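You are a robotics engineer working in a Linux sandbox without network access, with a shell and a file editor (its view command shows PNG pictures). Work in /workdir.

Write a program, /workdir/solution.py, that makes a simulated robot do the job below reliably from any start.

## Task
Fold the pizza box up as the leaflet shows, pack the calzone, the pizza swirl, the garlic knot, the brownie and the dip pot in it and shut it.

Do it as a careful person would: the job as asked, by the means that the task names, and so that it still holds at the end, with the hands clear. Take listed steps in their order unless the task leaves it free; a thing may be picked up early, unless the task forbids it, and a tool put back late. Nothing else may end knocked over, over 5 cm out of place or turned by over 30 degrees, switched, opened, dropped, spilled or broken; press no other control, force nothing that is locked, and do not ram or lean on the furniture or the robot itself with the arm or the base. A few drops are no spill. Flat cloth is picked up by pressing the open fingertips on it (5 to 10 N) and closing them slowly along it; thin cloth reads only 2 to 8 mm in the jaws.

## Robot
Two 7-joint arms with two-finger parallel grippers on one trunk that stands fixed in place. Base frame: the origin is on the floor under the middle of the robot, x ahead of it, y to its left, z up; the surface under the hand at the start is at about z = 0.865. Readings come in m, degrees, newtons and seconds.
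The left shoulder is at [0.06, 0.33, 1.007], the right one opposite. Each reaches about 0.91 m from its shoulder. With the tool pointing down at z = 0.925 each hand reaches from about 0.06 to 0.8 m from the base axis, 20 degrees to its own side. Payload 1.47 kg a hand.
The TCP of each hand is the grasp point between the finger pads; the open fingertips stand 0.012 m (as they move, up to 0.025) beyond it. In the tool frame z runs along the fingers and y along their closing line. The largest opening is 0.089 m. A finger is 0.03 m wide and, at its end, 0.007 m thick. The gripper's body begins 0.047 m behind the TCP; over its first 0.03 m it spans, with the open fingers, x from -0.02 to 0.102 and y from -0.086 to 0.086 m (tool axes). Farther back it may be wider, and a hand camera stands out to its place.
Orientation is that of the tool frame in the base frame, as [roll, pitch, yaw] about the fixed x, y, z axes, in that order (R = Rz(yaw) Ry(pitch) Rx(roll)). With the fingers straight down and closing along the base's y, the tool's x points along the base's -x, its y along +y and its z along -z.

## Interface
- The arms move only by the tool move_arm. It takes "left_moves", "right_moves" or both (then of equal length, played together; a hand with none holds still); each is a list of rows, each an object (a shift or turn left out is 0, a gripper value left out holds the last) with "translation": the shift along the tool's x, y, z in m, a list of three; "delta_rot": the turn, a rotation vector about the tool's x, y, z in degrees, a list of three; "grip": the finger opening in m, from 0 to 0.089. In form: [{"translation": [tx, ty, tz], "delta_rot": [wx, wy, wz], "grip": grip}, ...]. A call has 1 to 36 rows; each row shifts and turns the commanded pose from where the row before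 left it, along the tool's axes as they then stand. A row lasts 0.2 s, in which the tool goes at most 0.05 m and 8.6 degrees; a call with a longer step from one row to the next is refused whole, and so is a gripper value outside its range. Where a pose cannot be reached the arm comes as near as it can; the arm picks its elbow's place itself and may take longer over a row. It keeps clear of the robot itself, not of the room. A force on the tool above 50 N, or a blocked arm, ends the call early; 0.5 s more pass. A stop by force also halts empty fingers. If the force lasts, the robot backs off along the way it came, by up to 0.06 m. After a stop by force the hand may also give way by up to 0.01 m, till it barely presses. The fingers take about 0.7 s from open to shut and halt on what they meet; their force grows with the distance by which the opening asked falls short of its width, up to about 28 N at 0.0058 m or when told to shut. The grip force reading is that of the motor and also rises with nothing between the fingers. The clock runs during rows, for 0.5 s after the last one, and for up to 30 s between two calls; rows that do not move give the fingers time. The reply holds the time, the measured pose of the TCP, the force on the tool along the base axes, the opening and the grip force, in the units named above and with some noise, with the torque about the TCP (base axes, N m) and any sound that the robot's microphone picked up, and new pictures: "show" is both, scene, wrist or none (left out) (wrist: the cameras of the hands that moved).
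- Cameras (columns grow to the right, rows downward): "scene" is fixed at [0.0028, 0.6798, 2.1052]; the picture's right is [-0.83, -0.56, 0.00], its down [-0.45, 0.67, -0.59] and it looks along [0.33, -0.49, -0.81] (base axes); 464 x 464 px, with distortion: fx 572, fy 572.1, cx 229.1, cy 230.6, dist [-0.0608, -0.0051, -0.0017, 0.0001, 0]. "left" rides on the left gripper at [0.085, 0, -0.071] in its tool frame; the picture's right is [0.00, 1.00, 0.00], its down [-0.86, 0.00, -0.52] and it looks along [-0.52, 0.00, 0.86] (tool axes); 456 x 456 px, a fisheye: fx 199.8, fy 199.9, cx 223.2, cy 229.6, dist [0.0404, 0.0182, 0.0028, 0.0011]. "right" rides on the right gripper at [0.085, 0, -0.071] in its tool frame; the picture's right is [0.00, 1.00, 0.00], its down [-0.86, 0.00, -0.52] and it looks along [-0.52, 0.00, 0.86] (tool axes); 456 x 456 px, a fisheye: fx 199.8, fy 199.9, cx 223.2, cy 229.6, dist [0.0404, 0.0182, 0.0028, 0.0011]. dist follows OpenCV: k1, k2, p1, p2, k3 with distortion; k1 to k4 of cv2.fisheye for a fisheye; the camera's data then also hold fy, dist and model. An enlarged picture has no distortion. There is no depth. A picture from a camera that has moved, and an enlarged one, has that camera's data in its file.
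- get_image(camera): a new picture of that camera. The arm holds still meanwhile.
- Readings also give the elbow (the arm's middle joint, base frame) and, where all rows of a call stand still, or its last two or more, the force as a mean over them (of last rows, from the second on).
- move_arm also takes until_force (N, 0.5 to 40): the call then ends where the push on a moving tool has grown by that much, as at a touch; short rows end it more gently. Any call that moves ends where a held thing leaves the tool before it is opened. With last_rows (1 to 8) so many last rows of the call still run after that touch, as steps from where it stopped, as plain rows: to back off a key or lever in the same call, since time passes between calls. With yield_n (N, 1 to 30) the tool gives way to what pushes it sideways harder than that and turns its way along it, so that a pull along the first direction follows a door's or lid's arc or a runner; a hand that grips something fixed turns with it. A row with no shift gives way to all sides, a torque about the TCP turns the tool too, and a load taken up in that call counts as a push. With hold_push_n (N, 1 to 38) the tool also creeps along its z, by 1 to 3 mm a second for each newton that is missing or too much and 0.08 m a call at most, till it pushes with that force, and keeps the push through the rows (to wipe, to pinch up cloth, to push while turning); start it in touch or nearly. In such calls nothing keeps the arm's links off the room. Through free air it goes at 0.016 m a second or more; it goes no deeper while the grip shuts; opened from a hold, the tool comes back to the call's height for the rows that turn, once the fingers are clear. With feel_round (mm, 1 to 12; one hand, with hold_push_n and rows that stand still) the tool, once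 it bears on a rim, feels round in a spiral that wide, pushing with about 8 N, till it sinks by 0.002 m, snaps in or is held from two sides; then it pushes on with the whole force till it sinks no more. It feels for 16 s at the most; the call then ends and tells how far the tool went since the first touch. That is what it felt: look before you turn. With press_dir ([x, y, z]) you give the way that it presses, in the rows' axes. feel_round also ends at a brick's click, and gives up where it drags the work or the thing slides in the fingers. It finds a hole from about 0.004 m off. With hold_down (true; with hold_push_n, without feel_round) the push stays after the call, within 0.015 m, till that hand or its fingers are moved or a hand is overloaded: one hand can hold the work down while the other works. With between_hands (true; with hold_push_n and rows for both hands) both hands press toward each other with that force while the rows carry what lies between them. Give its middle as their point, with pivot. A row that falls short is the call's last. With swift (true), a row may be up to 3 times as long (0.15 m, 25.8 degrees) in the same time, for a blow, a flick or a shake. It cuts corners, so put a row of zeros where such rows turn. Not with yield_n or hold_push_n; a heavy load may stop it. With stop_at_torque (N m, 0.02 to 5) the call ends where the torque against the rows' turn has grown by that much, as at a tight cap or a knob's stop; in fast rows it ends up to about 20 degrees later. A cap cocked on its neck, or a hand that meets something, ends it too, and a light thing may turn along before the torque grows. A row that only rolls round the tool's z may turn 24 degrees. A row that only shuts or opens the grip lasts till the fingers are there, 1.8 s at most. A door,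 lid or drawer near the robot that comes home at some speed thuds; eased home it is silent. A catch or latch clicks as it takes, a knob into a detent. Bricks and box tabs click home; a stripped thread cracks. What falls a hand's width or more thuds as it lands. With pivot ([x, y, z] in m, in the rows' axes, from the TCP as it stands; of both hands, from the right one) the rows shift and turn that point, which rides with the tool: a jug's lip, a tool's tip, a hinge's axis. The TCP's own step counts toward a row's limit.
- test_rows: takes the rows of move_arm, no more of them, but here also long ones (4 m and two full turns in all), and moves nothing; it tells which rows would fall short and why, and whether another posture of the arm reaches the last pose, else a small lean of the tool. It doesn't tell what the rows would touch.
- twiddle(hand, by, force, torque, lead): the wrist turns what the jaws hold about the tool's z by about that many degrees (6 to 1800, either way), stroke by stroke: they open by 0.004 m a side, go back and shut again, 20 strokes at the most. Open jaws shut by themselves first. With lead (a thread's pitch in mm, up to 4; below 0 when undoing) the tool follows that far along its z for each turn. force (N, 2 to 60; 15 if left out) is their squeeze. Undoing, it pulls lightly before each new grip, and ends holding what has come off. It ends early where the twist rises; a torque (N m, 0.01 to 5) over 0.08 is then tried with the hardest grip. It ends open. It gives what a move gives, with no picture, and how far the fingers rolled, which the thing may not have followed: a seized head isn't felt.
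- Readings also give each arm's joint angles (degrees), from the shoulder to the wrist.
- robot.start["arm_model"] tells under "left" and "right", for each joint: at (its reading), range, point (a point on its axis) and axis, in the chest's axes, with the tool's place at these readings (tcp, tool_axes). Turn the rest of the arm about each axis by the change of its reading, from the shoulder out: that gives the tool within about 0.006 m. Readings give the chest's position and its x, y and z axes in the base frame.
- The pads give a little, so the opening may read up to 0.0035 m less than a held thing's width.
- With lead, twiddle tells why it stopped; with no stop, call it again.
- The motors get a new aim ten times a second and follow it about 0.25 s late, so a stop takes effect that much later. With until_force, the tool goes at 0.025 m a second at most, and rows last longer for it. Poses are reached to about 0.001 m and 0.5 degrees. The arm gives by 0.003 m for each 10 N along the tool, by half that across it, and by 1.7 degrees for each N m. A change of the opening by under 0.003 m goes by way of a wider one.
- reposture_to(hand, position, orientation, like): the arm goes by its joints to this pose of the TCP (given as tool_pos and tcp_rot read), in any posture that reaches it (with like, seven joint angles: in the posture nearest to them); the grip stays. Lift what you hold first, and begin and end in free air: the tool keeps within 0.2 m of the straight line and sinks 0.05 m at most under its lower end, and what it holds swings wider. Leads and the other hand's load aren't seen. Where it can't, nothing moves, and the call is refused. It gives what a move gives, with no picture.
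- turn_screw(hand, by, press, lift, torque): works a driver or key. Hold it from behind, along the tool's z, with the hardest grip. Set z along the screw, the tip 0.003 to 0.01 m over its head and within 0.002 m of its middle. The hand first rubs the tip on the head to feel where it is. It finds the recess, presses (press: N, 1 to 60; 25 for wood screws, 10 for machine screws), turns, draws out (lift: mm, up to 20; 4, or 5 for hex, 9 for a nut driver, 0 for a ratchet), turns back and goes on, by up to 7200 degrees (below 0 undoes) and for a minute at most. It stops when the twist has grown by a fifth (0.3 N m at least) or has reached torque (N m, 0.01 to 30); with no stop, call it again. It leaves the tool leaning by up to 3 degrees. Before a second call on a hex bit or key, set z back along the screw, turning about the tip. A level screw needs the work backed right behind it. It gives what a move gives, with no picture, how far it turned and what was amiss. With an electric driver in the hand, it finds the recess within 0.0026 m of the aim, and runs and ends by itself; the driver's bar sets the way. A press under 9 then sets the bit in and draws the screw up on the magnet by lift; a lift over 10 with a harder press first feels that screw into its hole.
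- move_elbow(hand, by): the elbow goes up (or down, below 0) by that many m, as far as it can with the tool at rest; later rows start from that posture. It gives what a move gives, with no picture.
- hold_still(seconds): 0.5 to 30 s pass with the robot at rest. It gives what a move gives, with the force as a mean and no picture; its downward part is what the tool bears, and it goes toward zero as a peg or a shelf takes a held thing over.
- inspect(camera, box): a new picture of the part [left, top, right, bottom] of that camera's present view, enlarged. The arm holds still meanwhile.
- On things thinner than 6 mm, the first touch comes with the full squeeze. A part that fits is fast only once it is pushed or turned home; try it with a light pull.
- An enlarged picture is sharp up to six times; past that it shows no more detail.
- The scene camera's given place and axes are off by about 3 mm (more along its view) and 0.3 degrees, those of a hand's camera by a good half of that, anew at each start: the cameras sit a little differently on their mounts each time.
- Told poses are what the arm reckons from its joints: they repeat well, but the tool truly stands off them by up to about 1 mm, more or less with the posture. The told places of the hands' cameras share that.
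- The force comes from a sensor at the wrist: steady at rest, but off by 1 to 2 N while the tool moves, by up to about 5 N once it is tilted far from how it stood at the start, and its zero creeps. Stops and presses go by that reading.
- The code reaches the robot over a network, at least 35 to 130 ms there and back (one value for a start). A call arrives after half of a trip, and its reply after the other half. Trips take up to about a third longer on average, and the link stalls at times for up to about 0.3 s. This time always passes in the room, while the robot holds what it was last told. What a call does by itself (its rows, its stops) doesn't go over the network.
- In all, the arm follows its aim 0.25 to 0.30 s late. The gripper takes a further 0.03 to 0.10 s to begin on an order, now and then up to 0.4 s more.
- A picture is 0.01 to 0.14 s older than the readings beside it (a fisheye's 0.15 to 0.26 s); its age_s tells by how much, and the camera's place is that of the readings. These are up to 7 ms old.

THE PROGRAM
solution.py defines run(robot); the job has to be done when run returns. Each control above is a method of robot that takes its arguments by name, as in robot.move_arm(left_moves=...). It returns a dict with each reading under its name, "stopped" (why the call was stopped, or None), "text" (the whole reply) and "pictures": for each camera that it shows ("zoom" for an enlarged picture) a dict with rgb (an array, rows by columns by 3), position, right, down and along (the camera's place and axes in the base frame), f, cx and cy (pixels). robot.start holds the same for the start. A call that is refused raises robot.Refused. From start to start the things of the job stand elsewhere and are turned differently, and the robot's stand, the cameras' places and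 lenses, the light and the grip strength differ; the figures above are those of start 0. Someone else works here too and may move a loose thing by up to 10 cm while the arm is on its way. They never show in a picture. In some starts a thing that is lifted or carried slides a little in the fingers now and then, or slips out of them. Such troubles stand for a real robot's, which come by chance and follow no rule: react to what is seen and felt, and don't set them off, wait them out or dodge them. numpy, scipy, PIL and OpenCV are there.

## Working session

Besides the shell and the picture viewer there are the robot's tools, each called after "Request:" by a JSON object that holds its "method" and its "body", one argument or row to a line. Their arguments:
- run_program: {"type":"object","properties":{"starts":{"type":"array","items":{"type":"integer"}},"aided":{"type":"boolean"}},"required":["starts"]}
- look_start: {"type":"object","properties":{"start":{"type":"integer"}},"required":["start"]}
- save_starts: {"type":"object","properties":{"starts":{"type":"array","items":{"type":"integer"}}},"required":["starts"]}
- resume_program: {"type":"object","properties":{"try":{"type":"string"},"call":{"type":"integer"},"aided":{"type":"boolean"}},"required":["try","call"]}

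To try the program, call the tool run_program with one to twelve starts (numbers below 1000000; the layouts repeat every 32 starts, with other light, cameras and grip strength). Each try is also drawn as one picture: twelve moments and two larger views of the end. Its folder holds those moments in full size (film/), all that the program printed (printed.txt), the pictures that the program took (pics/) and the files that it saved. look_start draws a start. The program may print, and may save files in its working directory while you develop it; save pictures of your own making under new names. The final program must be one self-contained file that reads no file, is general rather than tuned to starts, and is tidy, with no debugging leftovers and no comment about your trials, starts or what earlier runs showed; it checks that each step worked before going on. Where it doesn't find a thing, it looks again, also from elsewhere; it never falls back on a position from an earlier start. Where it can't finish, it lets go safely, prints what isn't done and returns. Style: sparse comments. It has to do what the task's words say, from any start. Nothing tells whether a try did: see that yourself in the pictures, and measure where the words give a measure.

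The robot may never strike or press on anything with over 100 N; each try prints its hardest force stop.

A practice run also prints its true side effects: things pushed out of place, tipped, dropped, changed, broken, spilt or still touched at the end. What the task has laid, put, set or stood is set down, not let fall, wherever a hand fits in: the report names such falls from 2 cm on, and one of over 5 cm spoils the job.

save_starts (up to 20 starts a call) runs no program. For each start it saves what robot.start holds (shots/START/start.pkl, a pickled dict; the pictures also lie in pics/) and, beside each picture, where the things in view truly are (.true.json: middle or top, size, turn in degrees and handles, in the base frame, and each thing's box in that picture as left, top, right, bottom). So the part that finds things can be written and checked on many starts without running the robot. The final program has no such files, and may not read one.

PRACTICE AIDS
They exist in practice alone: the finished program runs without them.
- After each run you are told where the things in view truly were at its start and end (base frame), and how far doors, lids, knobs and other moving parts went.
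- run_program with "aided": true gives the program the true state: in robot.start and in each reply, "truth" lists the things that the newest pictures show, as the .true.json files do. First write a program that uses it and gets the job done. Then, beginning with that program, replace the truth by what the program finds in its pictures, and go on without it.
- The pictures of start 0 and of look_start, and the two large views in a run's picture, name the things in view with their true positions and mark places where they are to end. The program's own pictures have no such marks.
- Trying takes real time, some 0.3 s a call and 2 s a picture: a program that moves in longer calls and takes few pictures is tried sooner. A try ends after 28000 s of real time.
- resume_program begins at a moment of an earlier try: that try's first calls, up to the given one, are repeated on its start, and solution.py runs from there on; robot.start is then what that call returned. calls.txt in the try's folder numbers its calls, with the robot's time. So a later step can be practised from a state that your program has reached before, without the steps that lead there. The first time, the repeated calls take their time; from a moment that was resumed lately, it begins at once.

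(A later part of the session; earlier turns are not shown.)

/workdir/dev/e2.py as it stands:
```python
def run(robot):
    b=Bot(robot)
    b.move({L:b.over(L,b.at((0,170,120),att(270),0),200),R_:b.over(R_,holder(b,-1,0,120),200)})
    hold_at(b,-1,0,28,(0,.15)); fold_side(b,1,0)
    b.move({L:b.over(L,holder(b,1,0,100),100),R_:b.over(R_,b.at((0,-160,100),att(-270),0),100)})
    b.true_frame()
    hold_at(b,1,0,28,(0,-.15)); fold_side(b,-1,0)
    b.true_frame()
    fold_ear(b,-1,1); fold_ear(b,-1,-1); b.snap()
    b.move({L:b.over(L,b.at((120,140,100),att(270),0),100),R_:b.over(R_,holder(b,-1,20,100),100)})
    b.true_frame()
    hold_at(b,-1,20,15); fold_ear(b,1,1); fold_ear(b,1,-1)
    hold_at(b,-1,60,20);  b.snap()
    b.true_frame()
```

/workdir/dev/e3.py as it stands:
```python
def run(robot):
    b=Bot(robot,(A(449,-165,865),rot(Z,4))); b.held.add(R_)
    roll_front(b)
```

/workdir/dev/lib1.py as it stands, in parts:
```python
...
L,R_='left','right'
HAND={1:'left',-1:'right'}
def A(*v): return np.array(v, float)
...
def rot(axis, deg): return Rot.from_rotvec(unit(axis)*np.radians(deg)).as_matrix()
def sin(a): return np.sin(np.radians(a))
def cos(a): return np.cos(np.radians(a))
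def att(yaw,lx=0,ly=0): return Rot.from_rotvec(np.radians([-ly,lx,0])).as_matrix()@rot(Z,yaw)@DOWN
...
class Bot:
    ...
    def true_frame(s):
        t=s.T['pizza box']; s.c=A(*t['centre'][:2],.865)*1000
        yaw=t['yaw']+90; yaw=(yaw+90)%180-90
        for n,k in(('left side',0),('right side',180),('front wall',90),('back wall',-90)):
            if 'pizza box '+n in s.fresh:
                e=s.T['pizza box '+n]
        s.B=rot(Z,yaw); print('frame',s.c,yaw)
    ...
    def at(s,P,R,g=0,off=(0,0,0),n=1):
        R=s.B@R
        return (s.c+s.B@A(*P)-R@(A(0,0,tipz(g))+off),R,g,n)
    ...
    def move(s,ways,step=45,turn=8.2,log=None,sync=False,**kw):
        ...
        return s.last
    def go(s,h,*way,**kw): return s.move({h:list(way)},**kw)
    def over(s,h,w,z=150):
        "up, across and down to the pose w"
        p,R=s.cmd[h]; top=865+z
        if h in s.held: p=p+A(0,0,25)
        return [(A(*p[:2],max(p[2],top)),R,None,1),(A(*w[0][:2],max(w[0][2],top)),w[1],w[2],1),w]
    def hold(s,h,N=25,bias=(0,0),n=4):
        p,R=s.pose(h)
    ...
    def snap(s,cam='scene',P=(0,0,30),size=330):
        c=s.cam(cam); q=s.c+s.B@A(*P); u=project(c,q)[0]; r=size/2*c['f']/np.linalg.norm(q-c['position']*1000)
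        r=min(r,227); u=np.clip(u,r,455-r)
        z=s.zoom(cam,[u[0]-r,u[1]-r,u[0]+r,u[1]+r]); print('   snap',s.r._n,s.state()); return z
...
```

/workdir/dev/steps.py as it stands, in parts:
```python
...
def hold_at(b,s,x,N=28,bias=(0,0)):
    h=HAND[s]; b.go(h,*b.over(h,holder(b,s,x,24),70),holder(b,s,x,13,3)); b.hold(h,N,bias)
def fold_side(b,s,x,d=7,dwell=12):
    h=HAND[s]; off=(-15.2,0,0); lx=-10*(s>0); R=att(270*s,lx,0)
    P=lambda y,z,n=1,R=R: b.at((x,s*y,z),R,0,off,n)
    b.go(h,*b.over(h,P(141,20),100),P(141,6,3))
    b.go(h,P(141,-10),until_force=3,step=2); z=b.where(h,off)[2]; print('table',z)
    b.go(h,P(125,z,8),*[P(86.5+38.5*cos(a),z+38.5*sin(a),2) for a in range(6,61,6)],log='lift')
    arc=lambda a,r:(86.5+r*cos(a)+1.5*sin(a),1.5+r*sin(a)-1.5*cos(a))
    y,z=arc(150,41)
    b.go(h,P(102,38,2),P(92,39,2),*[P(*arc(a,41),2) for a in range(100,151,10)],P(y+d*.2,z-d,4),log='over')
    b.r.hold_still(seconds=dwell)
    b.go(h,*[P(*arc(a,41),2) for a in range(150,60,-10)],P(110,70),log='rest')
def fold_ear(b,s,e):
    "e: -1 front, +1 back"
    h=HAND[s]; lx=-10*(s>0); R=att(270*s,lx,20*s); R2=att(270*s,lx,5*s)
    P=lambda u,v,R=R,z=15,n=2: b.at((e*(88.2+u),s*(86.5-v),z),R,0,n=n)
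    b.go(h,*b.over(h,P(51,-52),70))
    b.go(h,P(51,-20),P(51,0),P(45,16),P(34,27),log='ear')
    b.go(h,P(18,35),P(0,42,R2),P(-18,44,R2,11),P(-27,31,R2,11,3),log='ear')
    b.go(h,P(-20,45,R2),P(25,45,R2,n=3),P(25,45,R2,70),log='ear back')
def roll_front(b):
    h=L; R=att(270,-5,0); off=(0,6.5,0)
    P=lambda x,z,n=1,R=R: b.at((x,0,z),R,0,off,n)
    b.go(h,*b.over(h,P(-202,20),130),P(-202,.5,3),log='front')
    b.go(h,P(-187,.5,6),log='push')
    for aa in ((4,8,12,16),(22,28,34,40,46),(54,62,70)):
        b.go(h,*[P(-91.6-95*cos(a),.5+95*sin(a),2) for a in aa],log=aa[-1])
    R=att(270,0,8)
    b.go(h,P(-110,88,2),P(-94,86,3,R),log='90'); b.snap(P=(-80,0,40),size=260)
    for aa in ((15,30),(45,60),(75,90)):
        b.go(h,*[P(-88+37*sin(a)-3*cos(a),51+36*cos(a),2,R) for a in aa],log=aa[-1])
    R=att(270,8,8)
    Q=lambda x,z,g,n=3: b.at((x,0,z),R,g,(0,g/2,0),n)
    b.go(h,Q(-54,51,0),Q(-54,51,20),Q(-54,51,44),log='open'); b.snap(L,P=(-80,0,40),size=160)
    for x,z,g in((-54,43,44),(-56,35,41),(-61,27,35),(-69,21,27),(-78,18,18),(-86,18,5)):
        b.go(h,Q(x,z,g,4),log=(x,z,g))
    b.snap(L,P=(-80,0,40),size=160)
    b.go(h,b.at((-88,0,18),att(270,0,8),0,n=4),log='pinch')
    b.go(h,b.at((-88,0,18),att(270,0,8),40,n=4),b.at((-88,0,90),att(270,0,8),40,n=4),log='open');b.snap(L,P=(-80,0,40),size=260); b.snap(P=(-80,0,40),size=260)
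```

```bash
cd /workdir; python3 - <<'EOF'
s=open('dev/steps.py').read()
a=s.index("    b.go(h,*b.over(h,P(-202,20),130)"); e=s.index("    R=att(270,0,8)\n")
s=s[:a]+'''    back=lambda x,z,n=1,R=att(270,-10,0),s=20: b.at((x,0,z),R,0,(0,13.3,-s),n)
    b.go(h,*b.over(h,back(-205,30),130),back(-200,1.5,3),back(-187,1.5,6),log='push')
    for aa in ((4,8,12,16,22,28,34,40,46),(54,62,70)):
        b.go(h,*[back(-91.6-95.5*cos(a),1.5+95.5*sin(a),2) for a in aa],log=aa[-1])
'''+s[e:].replace("b.go(h,P(-110,88,2),P(-94,86,3,R),log='90')","b.go(h,P(-110,80,2),P(-94,84,3,R),log='90')")
open('dev/steps.py','w').write(s)
EOF
./mk dev/lib1.py dev/steps.py dev/e3.py
```

```text
(no output)
```

Request:
{"method": "resume_program", "body": {
  "try": "025_start0",
  "call": 44,
  "aided": true
}}

```text
start 0: the program ran to its end; ended at 166 s after 22 calls; force stops 0; side effects: pizza is still touched; pizza inner is still touched; picture: runs/027_start0/film.png
truly, at the start (base frame, m): pizza box middle [0.454, -0.167, 0.866], turned -86.0 degrees; calzone middle [0.4, 0.377, 0.888], turned 11.0 degrees; pizza box inside top [0.456, -0.167, 0.868], turned -86.0 degrees; pizza swirl middle [0.459, 0.229, 0.886], turned -79.0 degrees; garlic knot middle [0.377, 0.221, 0.888], turned -79.0 degrees; brownie middle [0.368, 0.299, 0.887], turned -79.0 degrees; dip pot middle [0.45, 0.308, 0.888], turned -79.0 degrees; serving board middle [0.408, 0.303, 0.871], turned -83.0 degrees; pizza box left side middle [0.446, -0.056, 0.866], turned to 0.0 degrees (shut 90.0, open 0.0); pizza box left front ear middle [0.329, -0.065, 0.866], turned to -0.0 degrees (shut 90.0, open 0.0); pizza box front wall middle [0.339, -0.175, 0.866], turned to -0.0 degrees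 (shut 90.0, open 0.0); pizza box wall top middle [0.311, -0.177, 0.866], turned to -0.0 degrees (shut 90.0, open 0.0); pizza box inner wall middle [0.285, -0.179, 0.866], turned to -0.0 degrees (shut 90.0, open 0.0); pizza box left back ear middle [0.561, -0.048, 0.866], turned to 0.0 degrees (shut 90.0, open 0.0); pizza box back wall middle [0.57, -0.159, 0.866], turned to -0.0 degrees (shut 90.0, open 0.0); slice of bread middle [0.645, 0.24, 0.893], turned -80.0 degrees
truly, at the end (base frame, m): pizza box middle [0.449, -0.165, 0.866], turned -86.0 degrees; calzone middle [0.4, 0.377, 0.888], turned 11.0 degrees; pizza box inside top [0.451, -0.165, 0.868], turned -86.0 degrees; pizza swirl middle [0.459, 0.229, 0.886], turned -79.0 degrees; garlic knot middle [0.377, 0.221, 0.888], turned -79.0 degrees; brownie middle [0.368, 0.299, 0.887], turned -79.0 degrees; dip pot middle [0.45, 0.308, 0.888], turned -79.0 degrees; pizza box right back ear middle [0.547, -0.22, 0.892], turned to 78.4 degrees (shut 90.0, open 0.0); pizza box inner wall middle [0.339, -0.173, 0.937], turned to 1.7 degrees (shut 90.0, open 0.0); pizza box back wall middle [0.565, -0.157, 0.866], turned to 0.2 degrees (shut 90.0, open 0.0); pizza box wall top middle [0.333, -0.173, 0.91], turned to 43.6 degrees (shut 90.0, open 0.0); pizza box right side middle [0.456, -0.253, 0.891], turned to 86.7 degrees (shut 90.0, open 0.0); pizza box front wall middle [0.345, -0.172, 0.887], turned to 57.3 degrees (shut 90.0, open 0.0); pizza box left front ear middle [0.355, -0.113, 0.892], turned to 85.6 degrees (shut 90.0, open 0.0); pizza box left back ear middle [0.538, -0.097, 0.892], turned to 78.7 degrees (shut 90.0, open 0.0); pizza box right front ear middle [0.363, -0.23, 0.892], turned to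 85.6 degrees (shut 90.0, open 0.0)
truly, parts that move: pizza box left side turns from 90 (shut) to 0 (open) degrees: 0 at the start, 0 to 0 on the way, 0 at the end; pizza box left front ear turns from 90 (shut) to 0 (open) degrees: -0 at the start, -0 to 113.6 on the way, 85.6 at the end; pizza box front wall turns from 90 (shut) to 0 (open) degrees: -0 at the start, -0 to 93.2 on the way, 57.3 at the end; pizza box wall top turns from 90 (shut) to 0 (open) degrees: -0 at the start, -0 to 74.8 on the way, 43.6 at the end; pizza box inner wall turns from 90 (shut) to 0 (open) degrees: -0 at the start, -0.5 to 14.9 on the way, 1.7 at the end; pizza box left back ear turns from 90 (shut) to 0 (open) degrees: 0 at the start, 0 to 78.7 on the way, 78.7 at the end; pizza box back wall turns from 90 (shut) to 0 (open) degrees: -0 at the start, -0 to 0.2 on the way, 0.2 at the end; pizza box right back ear turns from 90 (shut) to 0 (open) degrees: 78.4 at the start, 78.4 to 78.4 on the way, 78.4 at the end
 21.] Rs81 LF84 RF84 LB79 RB78 fw63 wt9 iw8 box0,0,0 y4 t0
#5 t143 90 l at[-101.6    0.8   84.3] err[-1.1  0.8  0.3] F[-1.9  0.2  0.7] g0.0 gf19.4 oF[ 1.  1. 21.] Rs81 LF89 RF89 LB79 RB78 fw89 wt5 iw4 box0,0,0 y4 t0
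   snap 7 Rs81 LF89 RF89 LB79 RB78 fw89 wt5 iw4 box0,0,0 y4 t0
#8 t144 30 l at[-81.3   0.   81.8] err[-2.6 -0.  -0.4] F[-3.9  0.4  0.4] g0.0 gf19.7 oF[ 1.  1. 21.] Rs81 LF108 RF107 LB79 RB78 fw93 wt16 iw12 box0,0,0 y4 t0
#9 t146 60 l at[-66.1  -0.5  70.8] err[-2.  -0.5  1.8] F[-4.1  0.7  2.7] g0.0 gf19.6 oF[ 1.  1. 20.] Rs81 LF113 RF111 LB79 RB78 fw93 wt42 iw13 box0,0,0 y4 t0
#10 t147 90 l at[-59.8  -0.8  59.3] err[-2.3 -0.8  8.3] F[-6.4  3.3 11.8] g0.0 gf21.9 oF[ 2.  1. 20.] Rs82 LF114 RF112 LB79 RB78 fw93 wt62 iw15 box0,0,0 y4 t0
#11 t150 open l at[-73.2  -0.   57.6] err[ 2.4 -0.2  3.4] F[ 1.1 -0.7  4.3] g45.6 gf0.7 oF[ 1.  1. 21.] Rs83 LF100 RF98 LB79 RB78 fw86 wt70 iw11 box0,0,0 y4 t0
   snap 12 Rs83 LF99 RF98 LB79 RB78 fw85 wt70 iw11 box0,0,0 y4 t0
#13 t152 (-54, 43, 44) l at[-74.2  -0.5  50.6] err[ 1.5 -0.7  4. ] F[ 0.6 -0.3  7. ] g48.5 gf3.3 oF[ 1.  1. 21.] Rs84 LF97 RF96 LB79 RB78 fw84 wt74 iw11 box0,0,0 y4 t0
#14 t154 (-56, 35, 41) l at[-75.3  -0.6  44.5] err[ 0.9 -0.8  6.5] F[-1.3 -0.2  7.4] g42.4 gf3.3 oF[ 1.  1. 20.] Rs86 LF98 RF98 LB79 RB78 fw91 wt71 iw10 box0,0,0 y4 t0
#15 t156 (-61, 27, 35) l at[-79.4  -2.1  38.4] err[-0.9 -2.2  8.7] F[-5.2  0.7 11.7] g37.6 gf5.0 oF[ 1.  1. 20.] Rs86 LF98 RF98 LB79 RB78 fw91 wt71 iw10 box0,0,0 y4 t0
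#16 t158 (-69, 21, 27) l at[-84.7  -3.1  32.2] err[-2.3 -3.   9.1] F[-6.2 -1.1 12.1] g30.8 gf7.1 oF[ 2.  1. 20.] Rs86 LF99 RF99 LB79 RB78 fw91 wt70 iw6 box0,0,0 y4 t0
#17 t159 (-78, 18, 18) l at[-84.8  -3.1  31.9] err[ 1.9 -3.  12.3] F[-1.1 -1.7 15. ] g30.8 gf18.5 oF[ 2.  1. 20.] Rs86 LF98 RF98 LB79 RB78 fw91 wt70 iw6 box1,-0,0 y4 t0
#18 t161 (-86, 18, 5) l at[-84.7  -3.   31.7] err[ 3.5 -2.7 13.4] F[-0.7  0.  16.8] g30.8 gf18.5 oF[ 2.  1. 20.] Rs86 LF98 RF98 LB79 RB78 fw91 wt71 iw6 box1,-0,0 y4 t0
   snap 19 Rs86 LF98 RF98 LB79 RB78 fw91 wt71 iw6 box1,-0,0 y4 t0
#20 t162 pinch l at[-84.7  -3.   30.7] err[ 3.1 -2.6 13. ] F[-0.2  0.2 14.4] g30.8 gf18.9 oF[ 2.  1. 20.] Rs86 LF95 RF95 LB79 RB78 fw88 wt75 iw6 box1,-0,0 y4 t0
#21 t166 open l at[-87.8   0.7  91.4] err[0.2 0.5 0.4] F[-0.8 -0.2  0.5] g48.1 gf2.9 oF[ 1.  1. 20.] Rs87 LF85 RF85 LB79 RB78 fw56 wt42 iw2 box0,0,0 y4 t0
   snap 22 Rs87 LF86 RF86 LB79 RB78 fw57 wt44 iw2 box0,0,0 y4 t0
   snap 23 Rs87 LF86 RF86 LB79 RB78 fw57 wt44 iw2 box0,0,0 y4 t0
```

```bash
cd /workdir; ./last 8 200
```

```text
runs/027_start0
#2 t135 push l at[-202.9    0.6  -21. ] err[-6.1  0.5 -0.4] F[-7.3  1.6  0.8] g0.0 gf19.3 oF[ 0.  2. 21.] Rs83 LF80 RF78 LB79 RB78 box0,0,0 y4 t0
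#3 t139 46 l at[-170.6    0.    49. ] err[-3.  -0.   0.9] F[-3.6 -1.   1.2] g0.0 gf18.8 oF[ 1.  1. 20.] Rs83 LF80 RF78 LB79 RB78 fw34 wt13 iw12 box0,0,0 y4 t0
#4 t141 70 l at[-134.3    0.6   69.2] err[-0.4  0.6  0. ] F[-1.8 -0.4  0.6] g0.0 gf19.6 oF[ 1.  1. 21.] Rs81 LF84 RF84 LB79 RB78 fw63 wt9 iw8 box0,0,0 y4 t0
#5 t143 90 l at[-101.6    0.8   84.3] err[-1.1  0.8  0.3] F[-1.9  0.2  0.7] g0.0 gf19.4 oF[ 1.  1. 21.] Rs81 LF89 RF89 LB79 RB78 fw89 wt5 iw4 box0,0,0 y4 t0
   snap 7 Rs81 LF89 RF89 LB79 RB78 fw89 wt5 iw4 box0,0,0 y4 t0
#8 t144 30 l at[-81.3   0.   81.8] err[-2.6 -0.  -0.4] F[-3.9  0.4  0.4] g0.0 gf19.7 oF[ 1.  1. 21.] Rs81 LF108 RF107 LB79 RB78 fw93 wt16 iw12 box0,0,0 y4 t0
#9 t146 60 l at[-66.1  -0.5  70.8] err[-2.  -0.5  1.8] F[-4.1  0.7  2.7] g0.0 gf19.6 oF[ 1.  1. 20.] Rs81 LF113 RF111 LB79 RB78 fw93 wt42 iw13 box0,0,0 y4 t0
#10 t147 90 l at[-59.8  -0.8  59.3] err[-2.3 -0.8  8.3] F[-6.4  3.3 11.8] g0.0 gf21.9 oF[ 2.  1. 20.] Rs82 LF114 RF112 LB79 RB78 fw93 wt62 iw15 box0,0,0 y4 t0
```

```bash
cd /workdir
python3 - <<'EOF'
s=open('dev/steps.py').read()
s=s.replace("d=7,dwell=12","d=17,dwell=8").replace("P(51,-52),70","P(48,-64),70").replace("b.go(h,P(51,-20),P(51,0)","b.go(h,P(48,-40),P(51,-20),P(51,0)")
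s=s.replace("    b.go(h,P(-20,45,R2),","    b.r.hold_still(seconds=1.5 if e<0 else 4)\n    b.go(h,P(-20,45,R2),")
s+='''
def square(b,x=-40):
    P=lambda s,y,z,n=1: b.at((x,s*y,z),att(270*s,-10*(s>0),0),0,(-15.2,0,0),n)
    b.move({HAND[s]:b.over(HAND[s],P(s,104,36),80) for s in(1,-1)})
    b.move({HAND[s]:[P(s,86.5,36,8)] for s in(1,-1)},log='square')
    b.move({HAND[s]:[P(s,104,36,6),P(s,104,80)] for s in(1,-1)},log='squared')
'''
open('dev/steps.py','w').write(s)
s=open('dev/e2.py').read()
s=s.replace("    hold_at(b,-1,60,20);  b.snap()\n    b.true_frame()\n","    b.true_frame(); square(b); b.snap(); b.true_frame()\n    b.go(L,b.at((-150,100,120),att(270),0)); hold_at(b,-1,60,20); roll_front(b)\n")
open('dev/e2.py','w').write(s)
EOF
./mk dev/lib1.py dev/steps.py dev/e2.py
```

```text
(no output)
```

Request:
{"method": "run_program", "body": {
  "starts": [0],
  "aided": true
}}

```text
start 0: the program ran to its end; ended at 179 s after 74 calls; force stops 0; side effects: pizza is still touched; picture: runs/028_start0/film.png
truly, at the start (base frame, m): pizza box middle [0.454, -0.167, 0.866], turned -86.0 degrees; calzone middle [0.4, 0.377, 0.888], turned 11.0 degrees; pizza box inside top [0.456, -0.167, 0.868], turned -86.0 degrees; pizza swirl middle [0.459, 0.229, 0.886], turned -79.0 degrees; garlic knot middle [0.377, 0.221, 0.888], turned -79.0 degrees; brownie middle [0.368, 0.299, 0.887], turned -79.0 degrees; dip pot middle [0.45, 0.308, 0.888], turned -79.0 degrees; serving board middle [0.408, 0.303, 0.871], turned -83.0 degrees; pizza box left side middle [0.446, -0.056, 0.866], turned to 0.0 degrees (shut 90.0, open 0.0); pizza box left front ear middle [0.329, -0.065, 0.866], turned to -0.0 degrees (shut 90.0, open 0.0); pizza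 box front wall middle [0.339, -0.175, 0.866], turned to -0.0 degrees (shut 90.0, open 0.0); pizza box wall top middle [0.311, -0.177, 0.866], turned to -0.0 degrees (shut 90.0, open 0.0); pizza box inner wall middle [0.285, -0.179, 0.866], turned to -0.0 degrees (shut 90.0, open 0.0); pizza box left back ear middle [0.561, -0.048, 0.866], turned to 0.0 degrees (shut 90.0, open 0.0); pizza box back wall middle [0.57, -0.159, 0.866], turned to -0.0 degrees (shut 90.0, open 0.0); slice of bread middle [0.645, 0.24, 0.893], turned -80.0 degrees
truly, at the end (base frame, m): pizza box middle [0.449, -0.165, 0.866], turned -86.0 degrees; calzone middle [0.4, 0.377, 0.888], turned 11.0 degrees; pizza box inside top [0.451, -0.165, 0.868], turned -86.0 degrees; pizza swirl middle [0.459, 0.229, 0.886], turned -79.0 degrees; garlic knot middle [0.377, 0.221, 0.888], turned -79.0 degrees; brownie middle [0.368, 0.299, 0.887], turned -79.0 degrees; dip pot middle [0.45, 0.308, 0.888], turned -79.0 degrees; pizza box right back ear middle [0.541, -0.218, 0.89], turned to 89.2 degrees (shut 90.0, open 0.0); pizza box inner wall middle [0.352, -0.172, 0.92], turned to 50.9 degrees (shut 90.0, open 0.0); pizza box back wall middle [0.564, -0.157, 0.867], turned to 0.3 degrees (shut 90.0, open 0.0); pizza box wall top middle [0.329, -0.173, 0.908], turned to 55.1 degrees (shut 90.0, open 0.0); pizza box right side middle [0.455, -0.251, 0.891], turned to 89.9 degrees (shut 90.0, open 0.0); pizza box front wall middle [0.343, -0.172, 0.886], turned to 52.1 degrees (shut 90.0, open 0.0); pizza box left back ear middle [0.533, -0.1, 0.89], turned to 89.9 degrees (shut 90.0, open 0.0); pizza box left front ear middle [0.356, -0.115, 0.89], turned to 88.6 degrees (shut 90.0, open 0.0);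 pizza box right front ear middle [0.364, -0.228, 0.891], turned to 87.3 degrees (shut 90.0, open 0.0)
truly, parts that move: pizza box left side turns from 90 (shut) to 0 (open) degrees: 0 at the start, 0 to 157.8 on the way, 91.9 at the end; pizza box left front ear turns from 90 (shut) to 0 (open) degrees: -0 at the start, -68.7 to 160.4 on the way, 88.6 at the end; pizza box front wall turns from 90 (shut) to 0 (open) degrees: -0 at the start, -0 to 90.6 on the way, 52.1 at the end; pizza box wall top turns from 90 (shut) to 0 (open) degrees: -0 at the start, -0 to 97.7 on the way, 55.1 at the end; pizza box inner wall turns from 90 (shut) to 0 (open) degrees: -0 at the start, -0.4 to 94 on the way, 50.9 at the end; pizza box left back ear turns from 90 (shut) to 0 (open) degrees: 0 at the start, -68.6 to 155.8 on the way, 89.9 at the end; pizza box back wall turns from 90 (shut) to 0 (open) degrees: -0 at the start, -0 to 0.3 on the way, 0.3 at the end; pizza box right side turns from 90 (shut) to 0 (open) degrees: 0 at the start, 0 to 157.7 on the way, 89.9 at the end
0
   snap 59 Rs90 LF90 RF90 LB90 RB89 fw88 wt6 iw5 box1,-0,0 y4 t0
#60 t158 30 l at[-80.9   0.4  84.5] err[-2.1  0.5  2.3] F[-3.5  0.1  1.4] g0.0 gf19.3 oF[ 1.  1. 20.] Rs90 LF90 RF90 LB90 RB89 fw91 wt18 iw13 box1,-0,0 y4 t0
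#61 t160 60 l at[-65.2   0.   72.5] err[-1.1  0.2  3.5] F[-4.  -0.3  2.3] g0.0 gf19.7 oF[ 1.  1. 20.] Rs90 LF90 RF90 LB90 RB89 fw91 wt45 iw13 box1,-0,0 y4 t0
#62 t161 90 l at[-57.8  -0.4  56.6] err[-0.2 -0.2  5.6] F[-3.3  0.3  5.5] g0.0 gf22.3 oF[ 1.  2. 20.] Rs90 LF90 RF90 LB90 RB89 fw90 wt70 iw17 box1,-0,0 y4 t0
#63 t164 open l at[-71.7   1.   58.8] err[4.  0.9 4.7] F[ 1.4 -0.3  3.1] g44.5 gf1.4 oF[ 1.  1. 20.] Rs90 LF90 RF90 LB90 RB89 fw89 wt73 iw17 box1,-0,0 y4 t0
   snap 64 Rs90 LF90 RF90 LB90 RB89 fw89 wt74 iw17 box1,-0,0 y4 t0
#65 t165 (-54, 43, 44) l at[-74.5   1.   49.3] err[1.3 0.8 3.2] F[0.8 0.7 2.7] g44.5 gf0.5 oF[ 1.  1. 20.] Rs90 LF90 RF89 LB90 RB89 fw86 wt89 iw16 box1,-0,0 y4 t0
   !! 66 stopped in row 4 (left hand): the held thing left the tool; the commanded pose is now the measured one
#66 t167 (-56, 35, 41) l at[-75.6   0.2  43.2] err[0. 0. 0.] F[-0.3  0.   3. ] g40.9 gf0.1 oF[ 1.  1. 20.] Rs90 LF90 RF90 LB90 RB89 fw88 wt97 iw16 box1,-0,0 y4 t0
   !! 67 stopped in row 4 (left hand): the held thing left the tool; the commanded pose is now the measured one
#67 t168 (-61, 27, 35) l at[-77.    0.1  40.2] err[0. 0. 0.] F[-0.9  1.5  3.5] g35.2 gf1.8 oF[ 1.  1. 20.] Rs90 LF90 RF90 LB90 RB89 fw89 wt96 iw23 box1,-0,0 y4 t0
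#68 t170 (-69, 21, 27) l at[-81.8   0.2  23.1] err[0.6 0.  0.2] F[ 0.8 -0.3  2.8] g27.2 gf4.1 oF[ 0.  1. 21.] Rs90 LF90 RF90 LB90 RB89 fw90 wt98 iw56 box1,-1,0 y4 t0
#69 t172 (-78, 18, 18) l at[-83.4   0.1  23.6] err[ 2.9 -0.   4.4] F[1.2 2.5 8.3] g22.8 gf14.7 oF[ 1.  1. 20.] Rs90 LF90 RF90 LB90 RB89 fw90 wt90 iw68 box1,-1,0 y4 t0
#70 t174 (-86, 18, 5) l at[-83.7  -0.   23.8] err[4.1 0.  5.9] F[ 3.   1.6 10. ] g22.0 gf25.2 oF[ 0.  1. 20.] Rs90 LF92 RF92 LB90 RB89 fw91 wt87 iw73 box1,-1,0 y4 t0
   snap 71 Rs90 LF92 RF92 LB90 RB89 fw91 wt87 iw73 box1,-1,0 y4 t0
#72 t176 pinch l at[-85.8  -0.2  24. ] err[ 1.9 -0.1  6.7] F[-0.6  5.7 12.1] g14.4 gf24.2 oF[ 1.  1. 20.] Rs90 LF90 RF90 LB90 RB89 fw89 wt76 iw94 box1,-1,0 y4 t0
#73 t179 open l at[-88.1  -0.6  88.3] err[-0.1 -0.5 -1.6] F[-0.1  0.  -0.1] g39.1 gf0.1 oF[ 0.  1. 20.] Rs90 LF89 RF87 LB90 RB89 fw52 wt55 iw51 box1,-1,0 y4 t0
   snap 74 Rs90 LF89 RF87 LB90 RB89 fw52 wt55 iw51 box1,-1,0 y4 t0
   snap 75 Rs90 LF89 RF87 LB90 RB89 fw52 wt55 iw51 box1,-1,0 y4 t0
```

```bash
cd /workdir; ./last 42 200 | sed 's/ gf[0-9.]*//; s/err\[[^]]*\]//'
```

```text
runs/028_start0
frame [ 454. -167.  865.] 4.0
hold right [ -2.2 -28.    6.6] [-3.2 -2.1 25.6] elbow [0.077, -0.322, 1.304] 
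table 0.4
#8 t22 lift l at[  2.5 126.5  40.5]  F[-2.6 14.7 12.7] g0.0 oF[-1. -6. 29.] Ls56 box2,-2,0 y3 t0
#9 t27 over l at[ 1.9 59.5 27.5]  F[ 0.1 -5.4 21.3] g0.0 oF[-1. -6. 29.] Ls147 LF-28 LB-27 box2,-2,0 y3 t0
#11 t41 rest l at[ -0.2 124.2  70.1]  F[-0.1  0.1 -0.1] g0.0 oF[-2. -5. 30.] Ls93 LF-37 LB-37 box2,-1,0 y3 t0
frame [ 453. -167.  865.] 3.0
hold left [-1.  28.1  5.9] [ 3.1 -1.2 17. ] elbow [0.1529, 0.24, 1.2749] 
table -0.3
#18 t58 lift r at[   1.3 -128.2   38.1]  F[ -4.  -13.3   9.3] g0.0 oF[ 1.  5. 28.] Ls90 Rs53 LF-37 LB-37 box0,3,-0 y3 t0
#19 t63 over r at[  4.5 -69.2  21. ]  F[-4.4 -2.1 22.8] g0.0 oF[ 2.  4. 28.] Ls90 Rs147 LF-37 RF-27 LB-37 RB-27 box0,3,-0 y3 t0
#21 t76 rest r at[   0.3 -125.5   70.5]  F[ 0.1  0.3 -0.1] g0.0 oF[ 1.  3. 28.] Ls90 Rs93 LF-37 RF-37 LB-37 RB-37 box0,3,-0 y3 t0
frame [ 453. -164.  865.] 3.0
#23 t80 ear r at[122.5 -59.1  14.9]  F[ 0.6 -0.7 -0.3] g0.0 oF[ 1.  3. 28.] Ls90 Rs92 LF-37 LB-37 RB56 box0,0,-0 y3 t0
#24 t83 ear r at[ 61.  -55.3  11.3]  F[0.  0.7 0.1] g0.0 oF[ 1.  3. 28.] Ls90 Rs85 LF-37 LB-37 RB155 box-0,-1,-0 y3 t0
#26 t90 ear back r at[113.6 -41.2  69.8]  F[-0.1  0.3 -0.3] g0.0 oF[ 1.  3. 28.] Ls90 Rs85 LF-37 LB-37 RB89 box-0,-1,-0 y3 t0
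#28 t95 ear r at[-121.4  -59.6   16.1]  F[-0.6 -1.  -0.5] g0.0 oF[ 0.  3. 28.] Ls90 Rs87 LF-37 RF61 LB-37 box-0,-1,-0 y3 t0
#29 t97 ear r at[-60.4 -55.7  12.3]  F[-0.8  0.5 -0.4] g0.0 oF[ 1.  3. 28.] Ls90 Rs85 LF-37 RF156 LB-37 box-0,-1,-0 y3 t0
#31 t101 ear back r at[-112.8  -41.7   70.9]  F[ 0.   0.1 -0.3] g0.0 oF[ 1.  3. 28.] Ls90 Rs85 LF-37 RF86 LB-37 box-0,-1,-0 y3 t0
   snap 32 Ls90 Rs85 LF-37 RF86 LB-37 box-0,-1,-0 y3 t0
frame [ 449. -163.  865.] 3.0
hold right [ 18.  -28.9   6.8] [-0.5  2.1 15.8] elbow [0.092, -0.3211, 1.3028] 
#38 t113 ear l at[122.3  59.   15. ]  F[ 0.3  0.7 -0.3] g0.0 oF[-0.  2. 16.] Ls90 Rs85 RF86 LB60 RB89 box0,0,-0 y3 t0
#39 t115 ear l at[61.1 55.  11.7]  F[ 0.3 -0.6  0.1] g0.0 oF[-2.  1. 16.] Ls83 Rs85 LF-37 RF86 LB156 RB89 box-1,-1,-0 y4 t0
#41 t122 ear back l at[113.6  41.2  69.2]  F[-0.4  0.   0. ] g0.0 oF[-2.  1. 16.] Ls82 Rs85 RF86 LB90 RB89 box-1,-1,-0 y4 t0
#43 t127 ear l at[-122.    60.2   15.7]  F[-0.9 -0.3  0. ] g0.0 oF[-2.  1. 16.] Rs85 LF56 RF86 LB90 RB89 box-1,-1,-0 y4 t0
#44 t129 ear l at[-61.4  55.5  12.3]  F[-0.3 -0.6 -0.2] g0.0 oF[-2.  1. 16.] Ls87 Rs85 LF160 RF86 LB90 RB89 box-1,-1,-0 y4 t0
#46 t134 ear back l at[-113.6   42.2   70.8]  F[ 0.2 -0.2 -0.3] g0.0 oF[-2.  1. 16.] Rs85 LF89 RF86 LB90 RB89 box-1,-1,-0 y4 t0
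frame [ 448. -164.  865.] 4.0
#49 t138 square l at[-40.1 101.4  37.1]  F[0.1 0.8 0.2] g0.0  Ls92 Rs92 LF89 RF86 LB90 RB89 box0,0,1 y4 t0
#49 t138 square r at[ -39.9 -101.8   35.4]  F[ 0.1 -0.6 -0.2] g0.0  Ls92 Rs92 LF89 RF86 LB90 RB89 box0,0,1 y4 t0
#50 t140 squared l at[-39.9 119.4  80.7]  F[ 0.2 -0.   0.2] g0.0  Ls92 Rs92 LF89 RF86 LB90 RB89 box0,0,0 y4 t0
#50 t140 squared r at[ -40.2 -118.9   79. ]  F[ 0.1  0.2 -0.3] g0.0  Ls92 Rs92 LF89 RF86 LB90 RB89 box0,0,0 y4 t0
   snap 51 Ls92 Rs92 LF89 RF86 LB90 RB89 box0,0,0 y4 t0
frame [ 448. -164.  865.] 4.0
hold right [ 57.8 -28.3   6.5] [ 1.1  1.8 17. ] elbow [0.128, -0.321, 1.297] 
#55 t149 push l at[-202.7    0.1  -18.8]  F[-7.7  1.6  0.9] g0.0 oF[ 0.  2. 21.] Rs92 LF89 RF86 LB90 RB89 box0,0,0 y4 t0
#56 t153 46 l at[-169.9   -0.4   50.8]  F[-3.9  0.1  1.5] g0.0 oF[ 1.  1. 20.] Rs90 LF89 RF86 LB90 RB89 fw34 wt13 iw12 box1,-0,0 y4 t0
#57 t155 70 l at[-133.9    0.4   71.2]  F[-1.9 -0.3  0.9] g0.0 oF[ 1.  1. 20.] Rs90 LF89 RF88 LB90 RB89 fw62 wt9 iw8 box1,-0,0 y4 t0
#58 t157 90 l at[-100.8    0.5   85.4]  F[-1.1 -0.4  0. ] g0.0 oF[ 1.  1. 21.] Rs90 LF90 RF90 LB90 RB89 fw88 wt6 iw5 box1,-0,0 y4 t0
   snap 59 Rs90 LF90 RF90 LB90 RB89 fw88 wt6 iw5 box1,-0,0 y4 t0
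#60 t158 30 l at[-80.9   0.4  84.5]  F[-3.5  0.1  1.4] g0.0 oF[ 1.  1. 20.] Rs90 LF90 RF90 LB90 RB89 fw91 wt18 iw13 box1,-0,0 y4 t0
```

View /workdir/view/a.png

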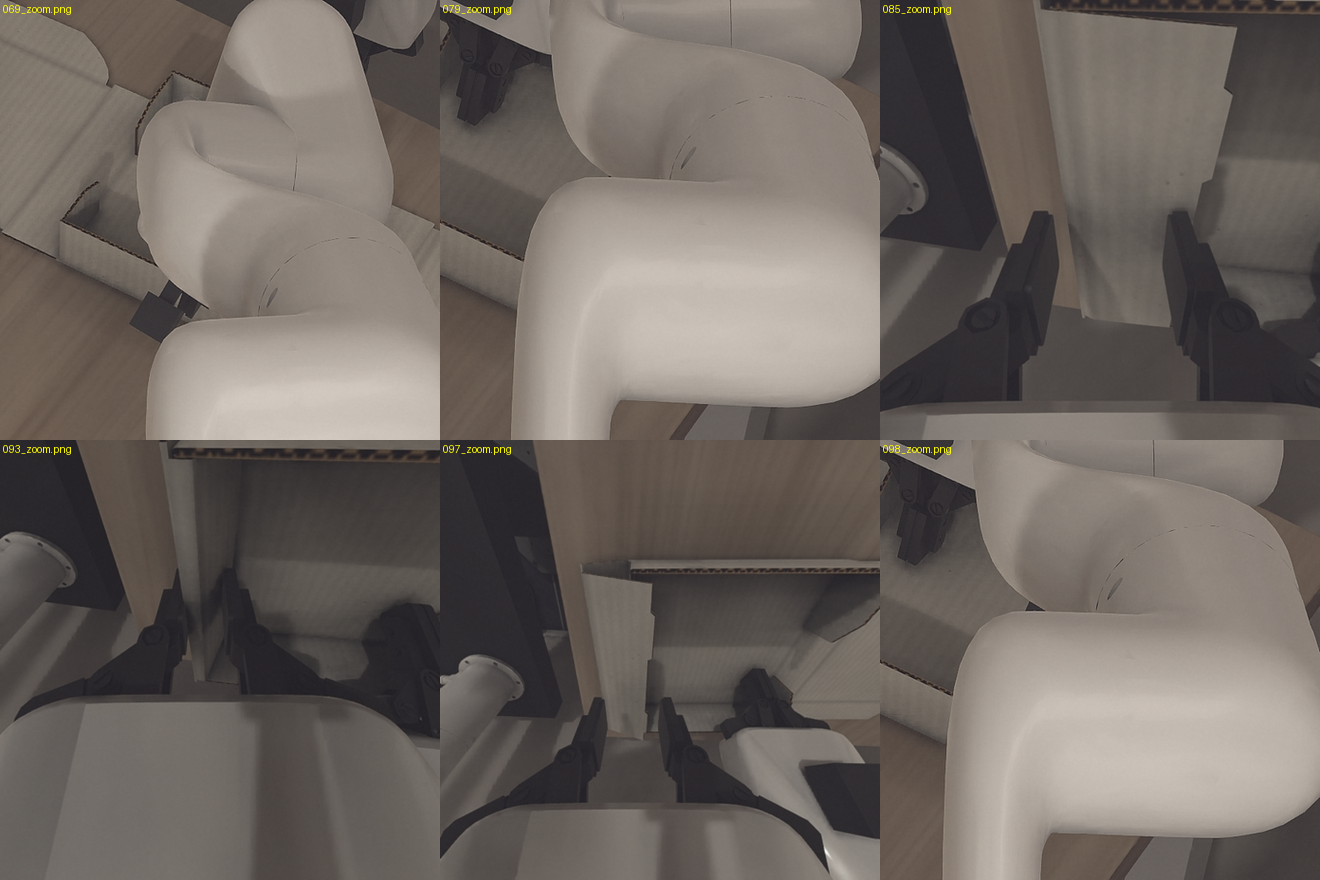

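```bash
cd /workdir; sed -n 60,66p runs/028_start0/calls.txt; python3 - <<'EOF'
s=open('dev/lib1.py').read()
s=s.replace("""    def go(s,h,*way,**kw): return s.move({h:list(way)},**kw)
""","""    def go(s,h,*way,**kw): return s.move({h:list(way)},**kw)
    def each(s,h,*way,log=None,**kw):
        for i,w in enumerate(way):
            for _ in range(3):
                s.go(h,w,log=None if log is None else f'{log}{i}',**kw)
                if 'left the tool' not in (s.last['stopped'] or ''): break
""")
open('dev/lib1.py','w').write(s)
EOF
cat > dev/e3.py <<'EOF'
def run(robot):
    b=Bot(robot,(A(448,-164,865),rot(Z,4))); b.held.add(R_); h=L
    Q=lambda x,z,g,lx=8,n=3: b.at((x,0,z),att(270,lx,5),g,(0,g/2,0),n)
    b.each(h,Q(-54,51,0),Q(-54,51,20),Q(-54,51,46),Q(-54,43,46),Q(-54,33,44,6),Q(-57,23,40,3),Q(-63,16,33,0),Q(-66,12,29,0),log='down')
    b.each(h,Q(-70,12,24,0),Q(-74,13,20,0),Q(-79,14,15,0),Q(-84,15,10,0),Q(-88,15,0,0),log='pinch'); print(robot._n,b.last['text'][-300:])
    b.snap(L,P=(-80,0,40),size=160)
    b.go(h,b.at((-88,0,15),att(270,0,5),30,n=6),log='open')
    b.go(h,b.at((-88,0,90),att(270,0,5),30,n=4),log='up');b.snap(L,P=(-80,0,40),size=260)
EOF
./mk dev/lib1.py dev/steps.py dev/e3.py
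```

```text
60 159.8 s move_arm
61 161.2 s move_arm
62 163.6 s move_arm
63 163.7 s inspect
64 165.1 s move_arm
65 167.1 s move_arm
66 168.5 s move_arm
```

Request:
{"method": "resume_program", "body": {
  "try": "028_start0",
  "call": 61,
  "aided": true
}}

```text
start 0: the program ran to its end; ended at 188 s after 19 calls; force stops 0; side effects: pizza is still touched; picture: runs/029_start0/film.png
truly, at the start (base frame, m): pizza box middle [0.454, -0.167, 0.866], turned -86.0 degrees; calzone middle [0.4, 0.377, 0.888], turned 11.0 degrees; pizza box inside top [0.456, -0.167, 0.868], turned -86.0 degrees; pizza swirl middle [0.459, 0.229, 0.886], turned -79.0 degrees; garlic knot middle [0.377, 0.221, 0.888], turned -79.0 degrees; brownie middle [0.368, 0.299, 0.887], turned -79.0 degrees; dip pot middle [0.45, 0.308, 0.888], turned -79.0 degrees; serving board middle [0.408, 0.303, 0.871], turned -83.0 degrees; pizza box left side middle [0.446, -0.056, 0.866], turned to 0.0 degrees (shut 90.0, open 0.0); pizza box left front ear middle [0.329, -0.065, 0.866], turned to -0.0 degrees (shut 90.0, open 0.0); pizza box front wall middle [0.339, -0.175, 0.866], turned to -0.0 degrees (shut 90.0, open 0.0); pizza box wall top middle [0.311, -0.177, 0.866], turned to -0.0 degrees (shut 90.0, open 0.0); pizza box inner wall middle [0.285, -0.179, 0.866], turned to -0.0 degrees (shut 90.0, open 0.0); pizza box left back ear middle [0.561, -0.048, 0.866], turned to 0.0 degrees (shut 90.0, open 0.0); pizza box back wall middle [0.57, -0.159, 0.866], turned to -0.0 degrees (shut 90.0, open 0.0); slice of bread middle [0.645, 0.24, 0.893], turned -80.0 degrees
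truly, at the end (base frame, m): pizza box middle [0.448, -0.165, 0.866], turned -86.0 degrees; calzone middle [0.4, 0.377, 0.888], turned 11.0 degrees; pizza box inside top [0.45, -0.164, 0.868], turned -86.0 degrees; pizza swirl middle [0.459, 0.229, 0.886], turned -79.0 degrees; garlic knot middle [0.377, 0.221, 0.888], turned -79.0 degrees; brownie middle [0.368, 0.299, 0.887], turned -79.0 degrees; dip pot middle [0.45, 0.308, 0.888], turned -79.0 degrees; pizza box right back ear middle [0.54, -0.218, 0.89], turned to 89.2 degrees (shut 90.0, open 0.0); pizza box wall top middle [0.36, -0.171, 0.915], turned to 77.6 degrees (shut 90.0, open 0.0); pizza box back wall middle [0.563, -0.156, 0.867], turned to 0.3 degrees (shut 90.0, open 0.0); pizza box right side middle [0.454, -0.251, 0.891], turned to 90.5 degrees (shut 90.0, open 0.0); pizza box inner wall middle [0.363, -0.17, 0.892], turned to 101.4 degrees (shut 90.0, open 0.0); pizza box front wall middle [0.356, -0.171, 0.891], turned to 89.6 degrees (shut 90.0, open 0.0); pizza box left back ear middle [0.532, -0.1, 0.89], turned to 89.8 degrees (shut 90.0, open 0.0); pizza box left front ear middle [0.356, -0.114, 0.89], turned to 89.6 degrees (shut 90.0, open 0.0); pizza box right front ear middle [0.364, -0.228, 0.89], turned to 89.6 degrees (shut 90.0, open 0.0)
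truly, parts that move: pizza box left side turns from 90 (shut) to 0 (open) degrees: 0 at the start, 0 to 157.8 on the way, 91.9 at the end; pizza box left front ear turns from 90 (shut) to 0 (open) degrees: -0 at the start, -68.7 to 160.4 on the way, 89.6 at the end; pizza box front wall turns from 90 (shut) to 0 (open) degrees: -0 at the start, -0 to 90.6 on the way, 89.6 at the end; pizza box wall top turns from 90 (shut) to 0 (open) degrees: -0 at the start, -0 to 97.8 on the way, 77.6 at the end; pizza box inner wall turns from 90 (shut) to 0 (open) degrees: -0 at the start, -0.4 to 109.1 on the way, 101.4 at the end; pizza box left back ear turns from 90 (shut) to 0 (open) degrees: 0 at the start, -68.6 to 155.8 on the way, 89.8 at the end; pizza box back wall turns from 90 (shut) to 0 (open) degrees: -0 at the start, -0 to 0.3 on the way, 0.3 at the end; pizza box right side turns from 90 (shut) to 0 (open) degrees: 0 at the start, 0 to 157.7 on the way, 90.5 at the end
x1,-0,0 y4 t0
#7 t169 down4 l at[-75.7   0.7  33.6] err[ 0.   0.5 -1.8] F[ 3.3 -0.1  1.7] g44.5 gf1.8 oF[ 1.  1. 20.] Rs90 LF90 RF90 LB90 RB89 fw88 wt97 iw26 box1,-0,0 y4 t0
#8 t171 down5 l at[-77.2   0.1  23.8] err[-0.3  0.1 -0.3] F[ 2.3 -1.6  2.3] g40.1 gf2.1 oF[ 0.  1. 21.] Rs90 LF90 RF90 LB90 RB89 fw88 wt98 iw38 box1,-0,0 y4 t0
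#9 t172 down6 l at[-80.2  -0.   16.7] err[-0.7 -0.   0.6] F[ 1.4 -0.3  4.3] g33.6 gf0.9 oF[ 0.  1. 21.] Rs90 LF90 RF90 LB90 RB89 fw88 wt98 iw50 box1,-1,0 y4 t0
#10 t174 down7 l at[-80.9   0.1  11.7] err[-0.5  0.1 -0.3] F[1.6 0.4 3.4] g28.9 gf1.2 oF[ 0.  1. 21.] Rs90 LF90 RF90 LB90 RB89 fw89 wt98 iw58 box1,-1,0 y4 t0
   !! 11 stopped in row 3 (left hand): the held thing left the tool; the commanded pose is now the measured one
#11 t175 pinch0 l at[-81.3   0.2  10.8] err[0. 0. 0.] F[ 2.9 -1.5  0. ] g24.3 gf1.7 oF[ 0.  1. 21.] Rs90 LF90 RF90 LB90 RB89 fw89 wt94 iw66 box1,-1,0 y4 t0
#12 t177 pinch0 l at[-81.4   0.3  11.2] err[ 0.7  0.2 -0.8] F[ 2.8 -0.5 -0.4] g24.3 gf1.3 oF[ 0.  1. 21.] Rs90 LF90 RF90 LB90 RB89 fw89 wt94 iw66 box1,-1,0 y4 t0
#13 t178 pinch1 l at[-82.4   0.3  11.5] err[ 1.4  0.2 -1.6] F[ 6.  -2.6  0.3] g22.0 gf8.8 oF[-1.  1. 21.] Rs90 LF90 RF90 LB90 RB89 fw89 wt89 iw73 box1,-0,0 y4 t0
#14 t180 pinch2 l at[-84.6   0.2  11.9] err[ 1.8  0.1 -2. ] F[ 6.7 -2.8 -0.3] g18.4 gf11.1 oF[-1.  1. 22.] Rs90 LF90 RF90 LB90 RB89 fw89 wt80 iw88 box-0,-1,0 y4 t0
#15 t182 pinch3 l at[-88.    0.3  12.7] err[ 1.   0.3 -2.2] F[ 5.4 -2.9 -0.5] g10.8 gf4.8 oF[-1.  2. 22.] Rs90 LF90 RF90 LB90 RB89 fw90 wt70 iw108 box-0,-1,0 y4 t0
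#16 t183 pinch4 l at[-89.    0.4  13. ] err[-1.   0.4 -1.4] F[ 3.9 -3.8 -1.6] g9.1 gf28.2 oF[-1.  2. 21.] Rs90 LF90 RF90 LB90 RB89 fw90 wt71 iw109 box-0,-1,0 y4 t0
16 _finger_force: 22.6
right_joint angles: [0.4, 3.2, 9.6, 127.7, 23.2, 48.5, 80.3]
right_elbow: [0.1279, -0.321, 1.297]
left joints allow a turn about the tool's z of: [360.0, -30.0]
chest position: [-0.0002, 0.0002, 1.0068]
chest axes: [[1.0, 0.0, 0.0003], [0.0, 1.0, -0.0001], [-0.0003, 0.0001, 1.0]]
   snap 17 Rs90 LF90 RF90 LB90 RB89 fw90 wt71 iw109 box-0,-1,0 y4 t0
#18 t186 open l at[-89.3   0.1  14.8] err[-1.4  0.1 -0.2] F[-0.1 -0.2  0.4] g30.4 gf0.1 oF[-1.  2. 22.] Rs90 LF90 RF90 LB90 RB89 fw90 wt77 iw102 box-0,-1,0 y4 t0
#19 t188 up l at[-89.5   0.4  90.5] err[-1.5  0.4  0.5] F[-0.  -0.1  0.1] g30.4 gf0.1 oF[-1.  2. 22.] Rs90 LF90 RF90 LB90 RB89 fw90 wt78 iw101 box-0,-1,0 y4 t0
   snap 20 Rs90 LF90 RF90 LB90 RB89 fw90 wt78 iw101 box-0,-1,0 y4 t0
```

```bash
cd /workdir; grep -n '!!' runs/029_start0/printed.txt; tail -4 runs/029_start0/calls.txt; ./last 0 0 2 600 2
```

```text
5:   !! 6 stopped in row 3 (left hand): the held thing left the tool; the commanded pose is now the measured one
11:   !! 11 stopped in row 3 (left hand): the held thing left the tool; the commanded pose is now the measured one
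77 183.1 s inspect
78 186.2 s move_arm
79 187.6 s move_arm
80 187.7 s inspect
runs/029_start0cut: invalid decreasing range
Try 'cut --help' for more information.
```

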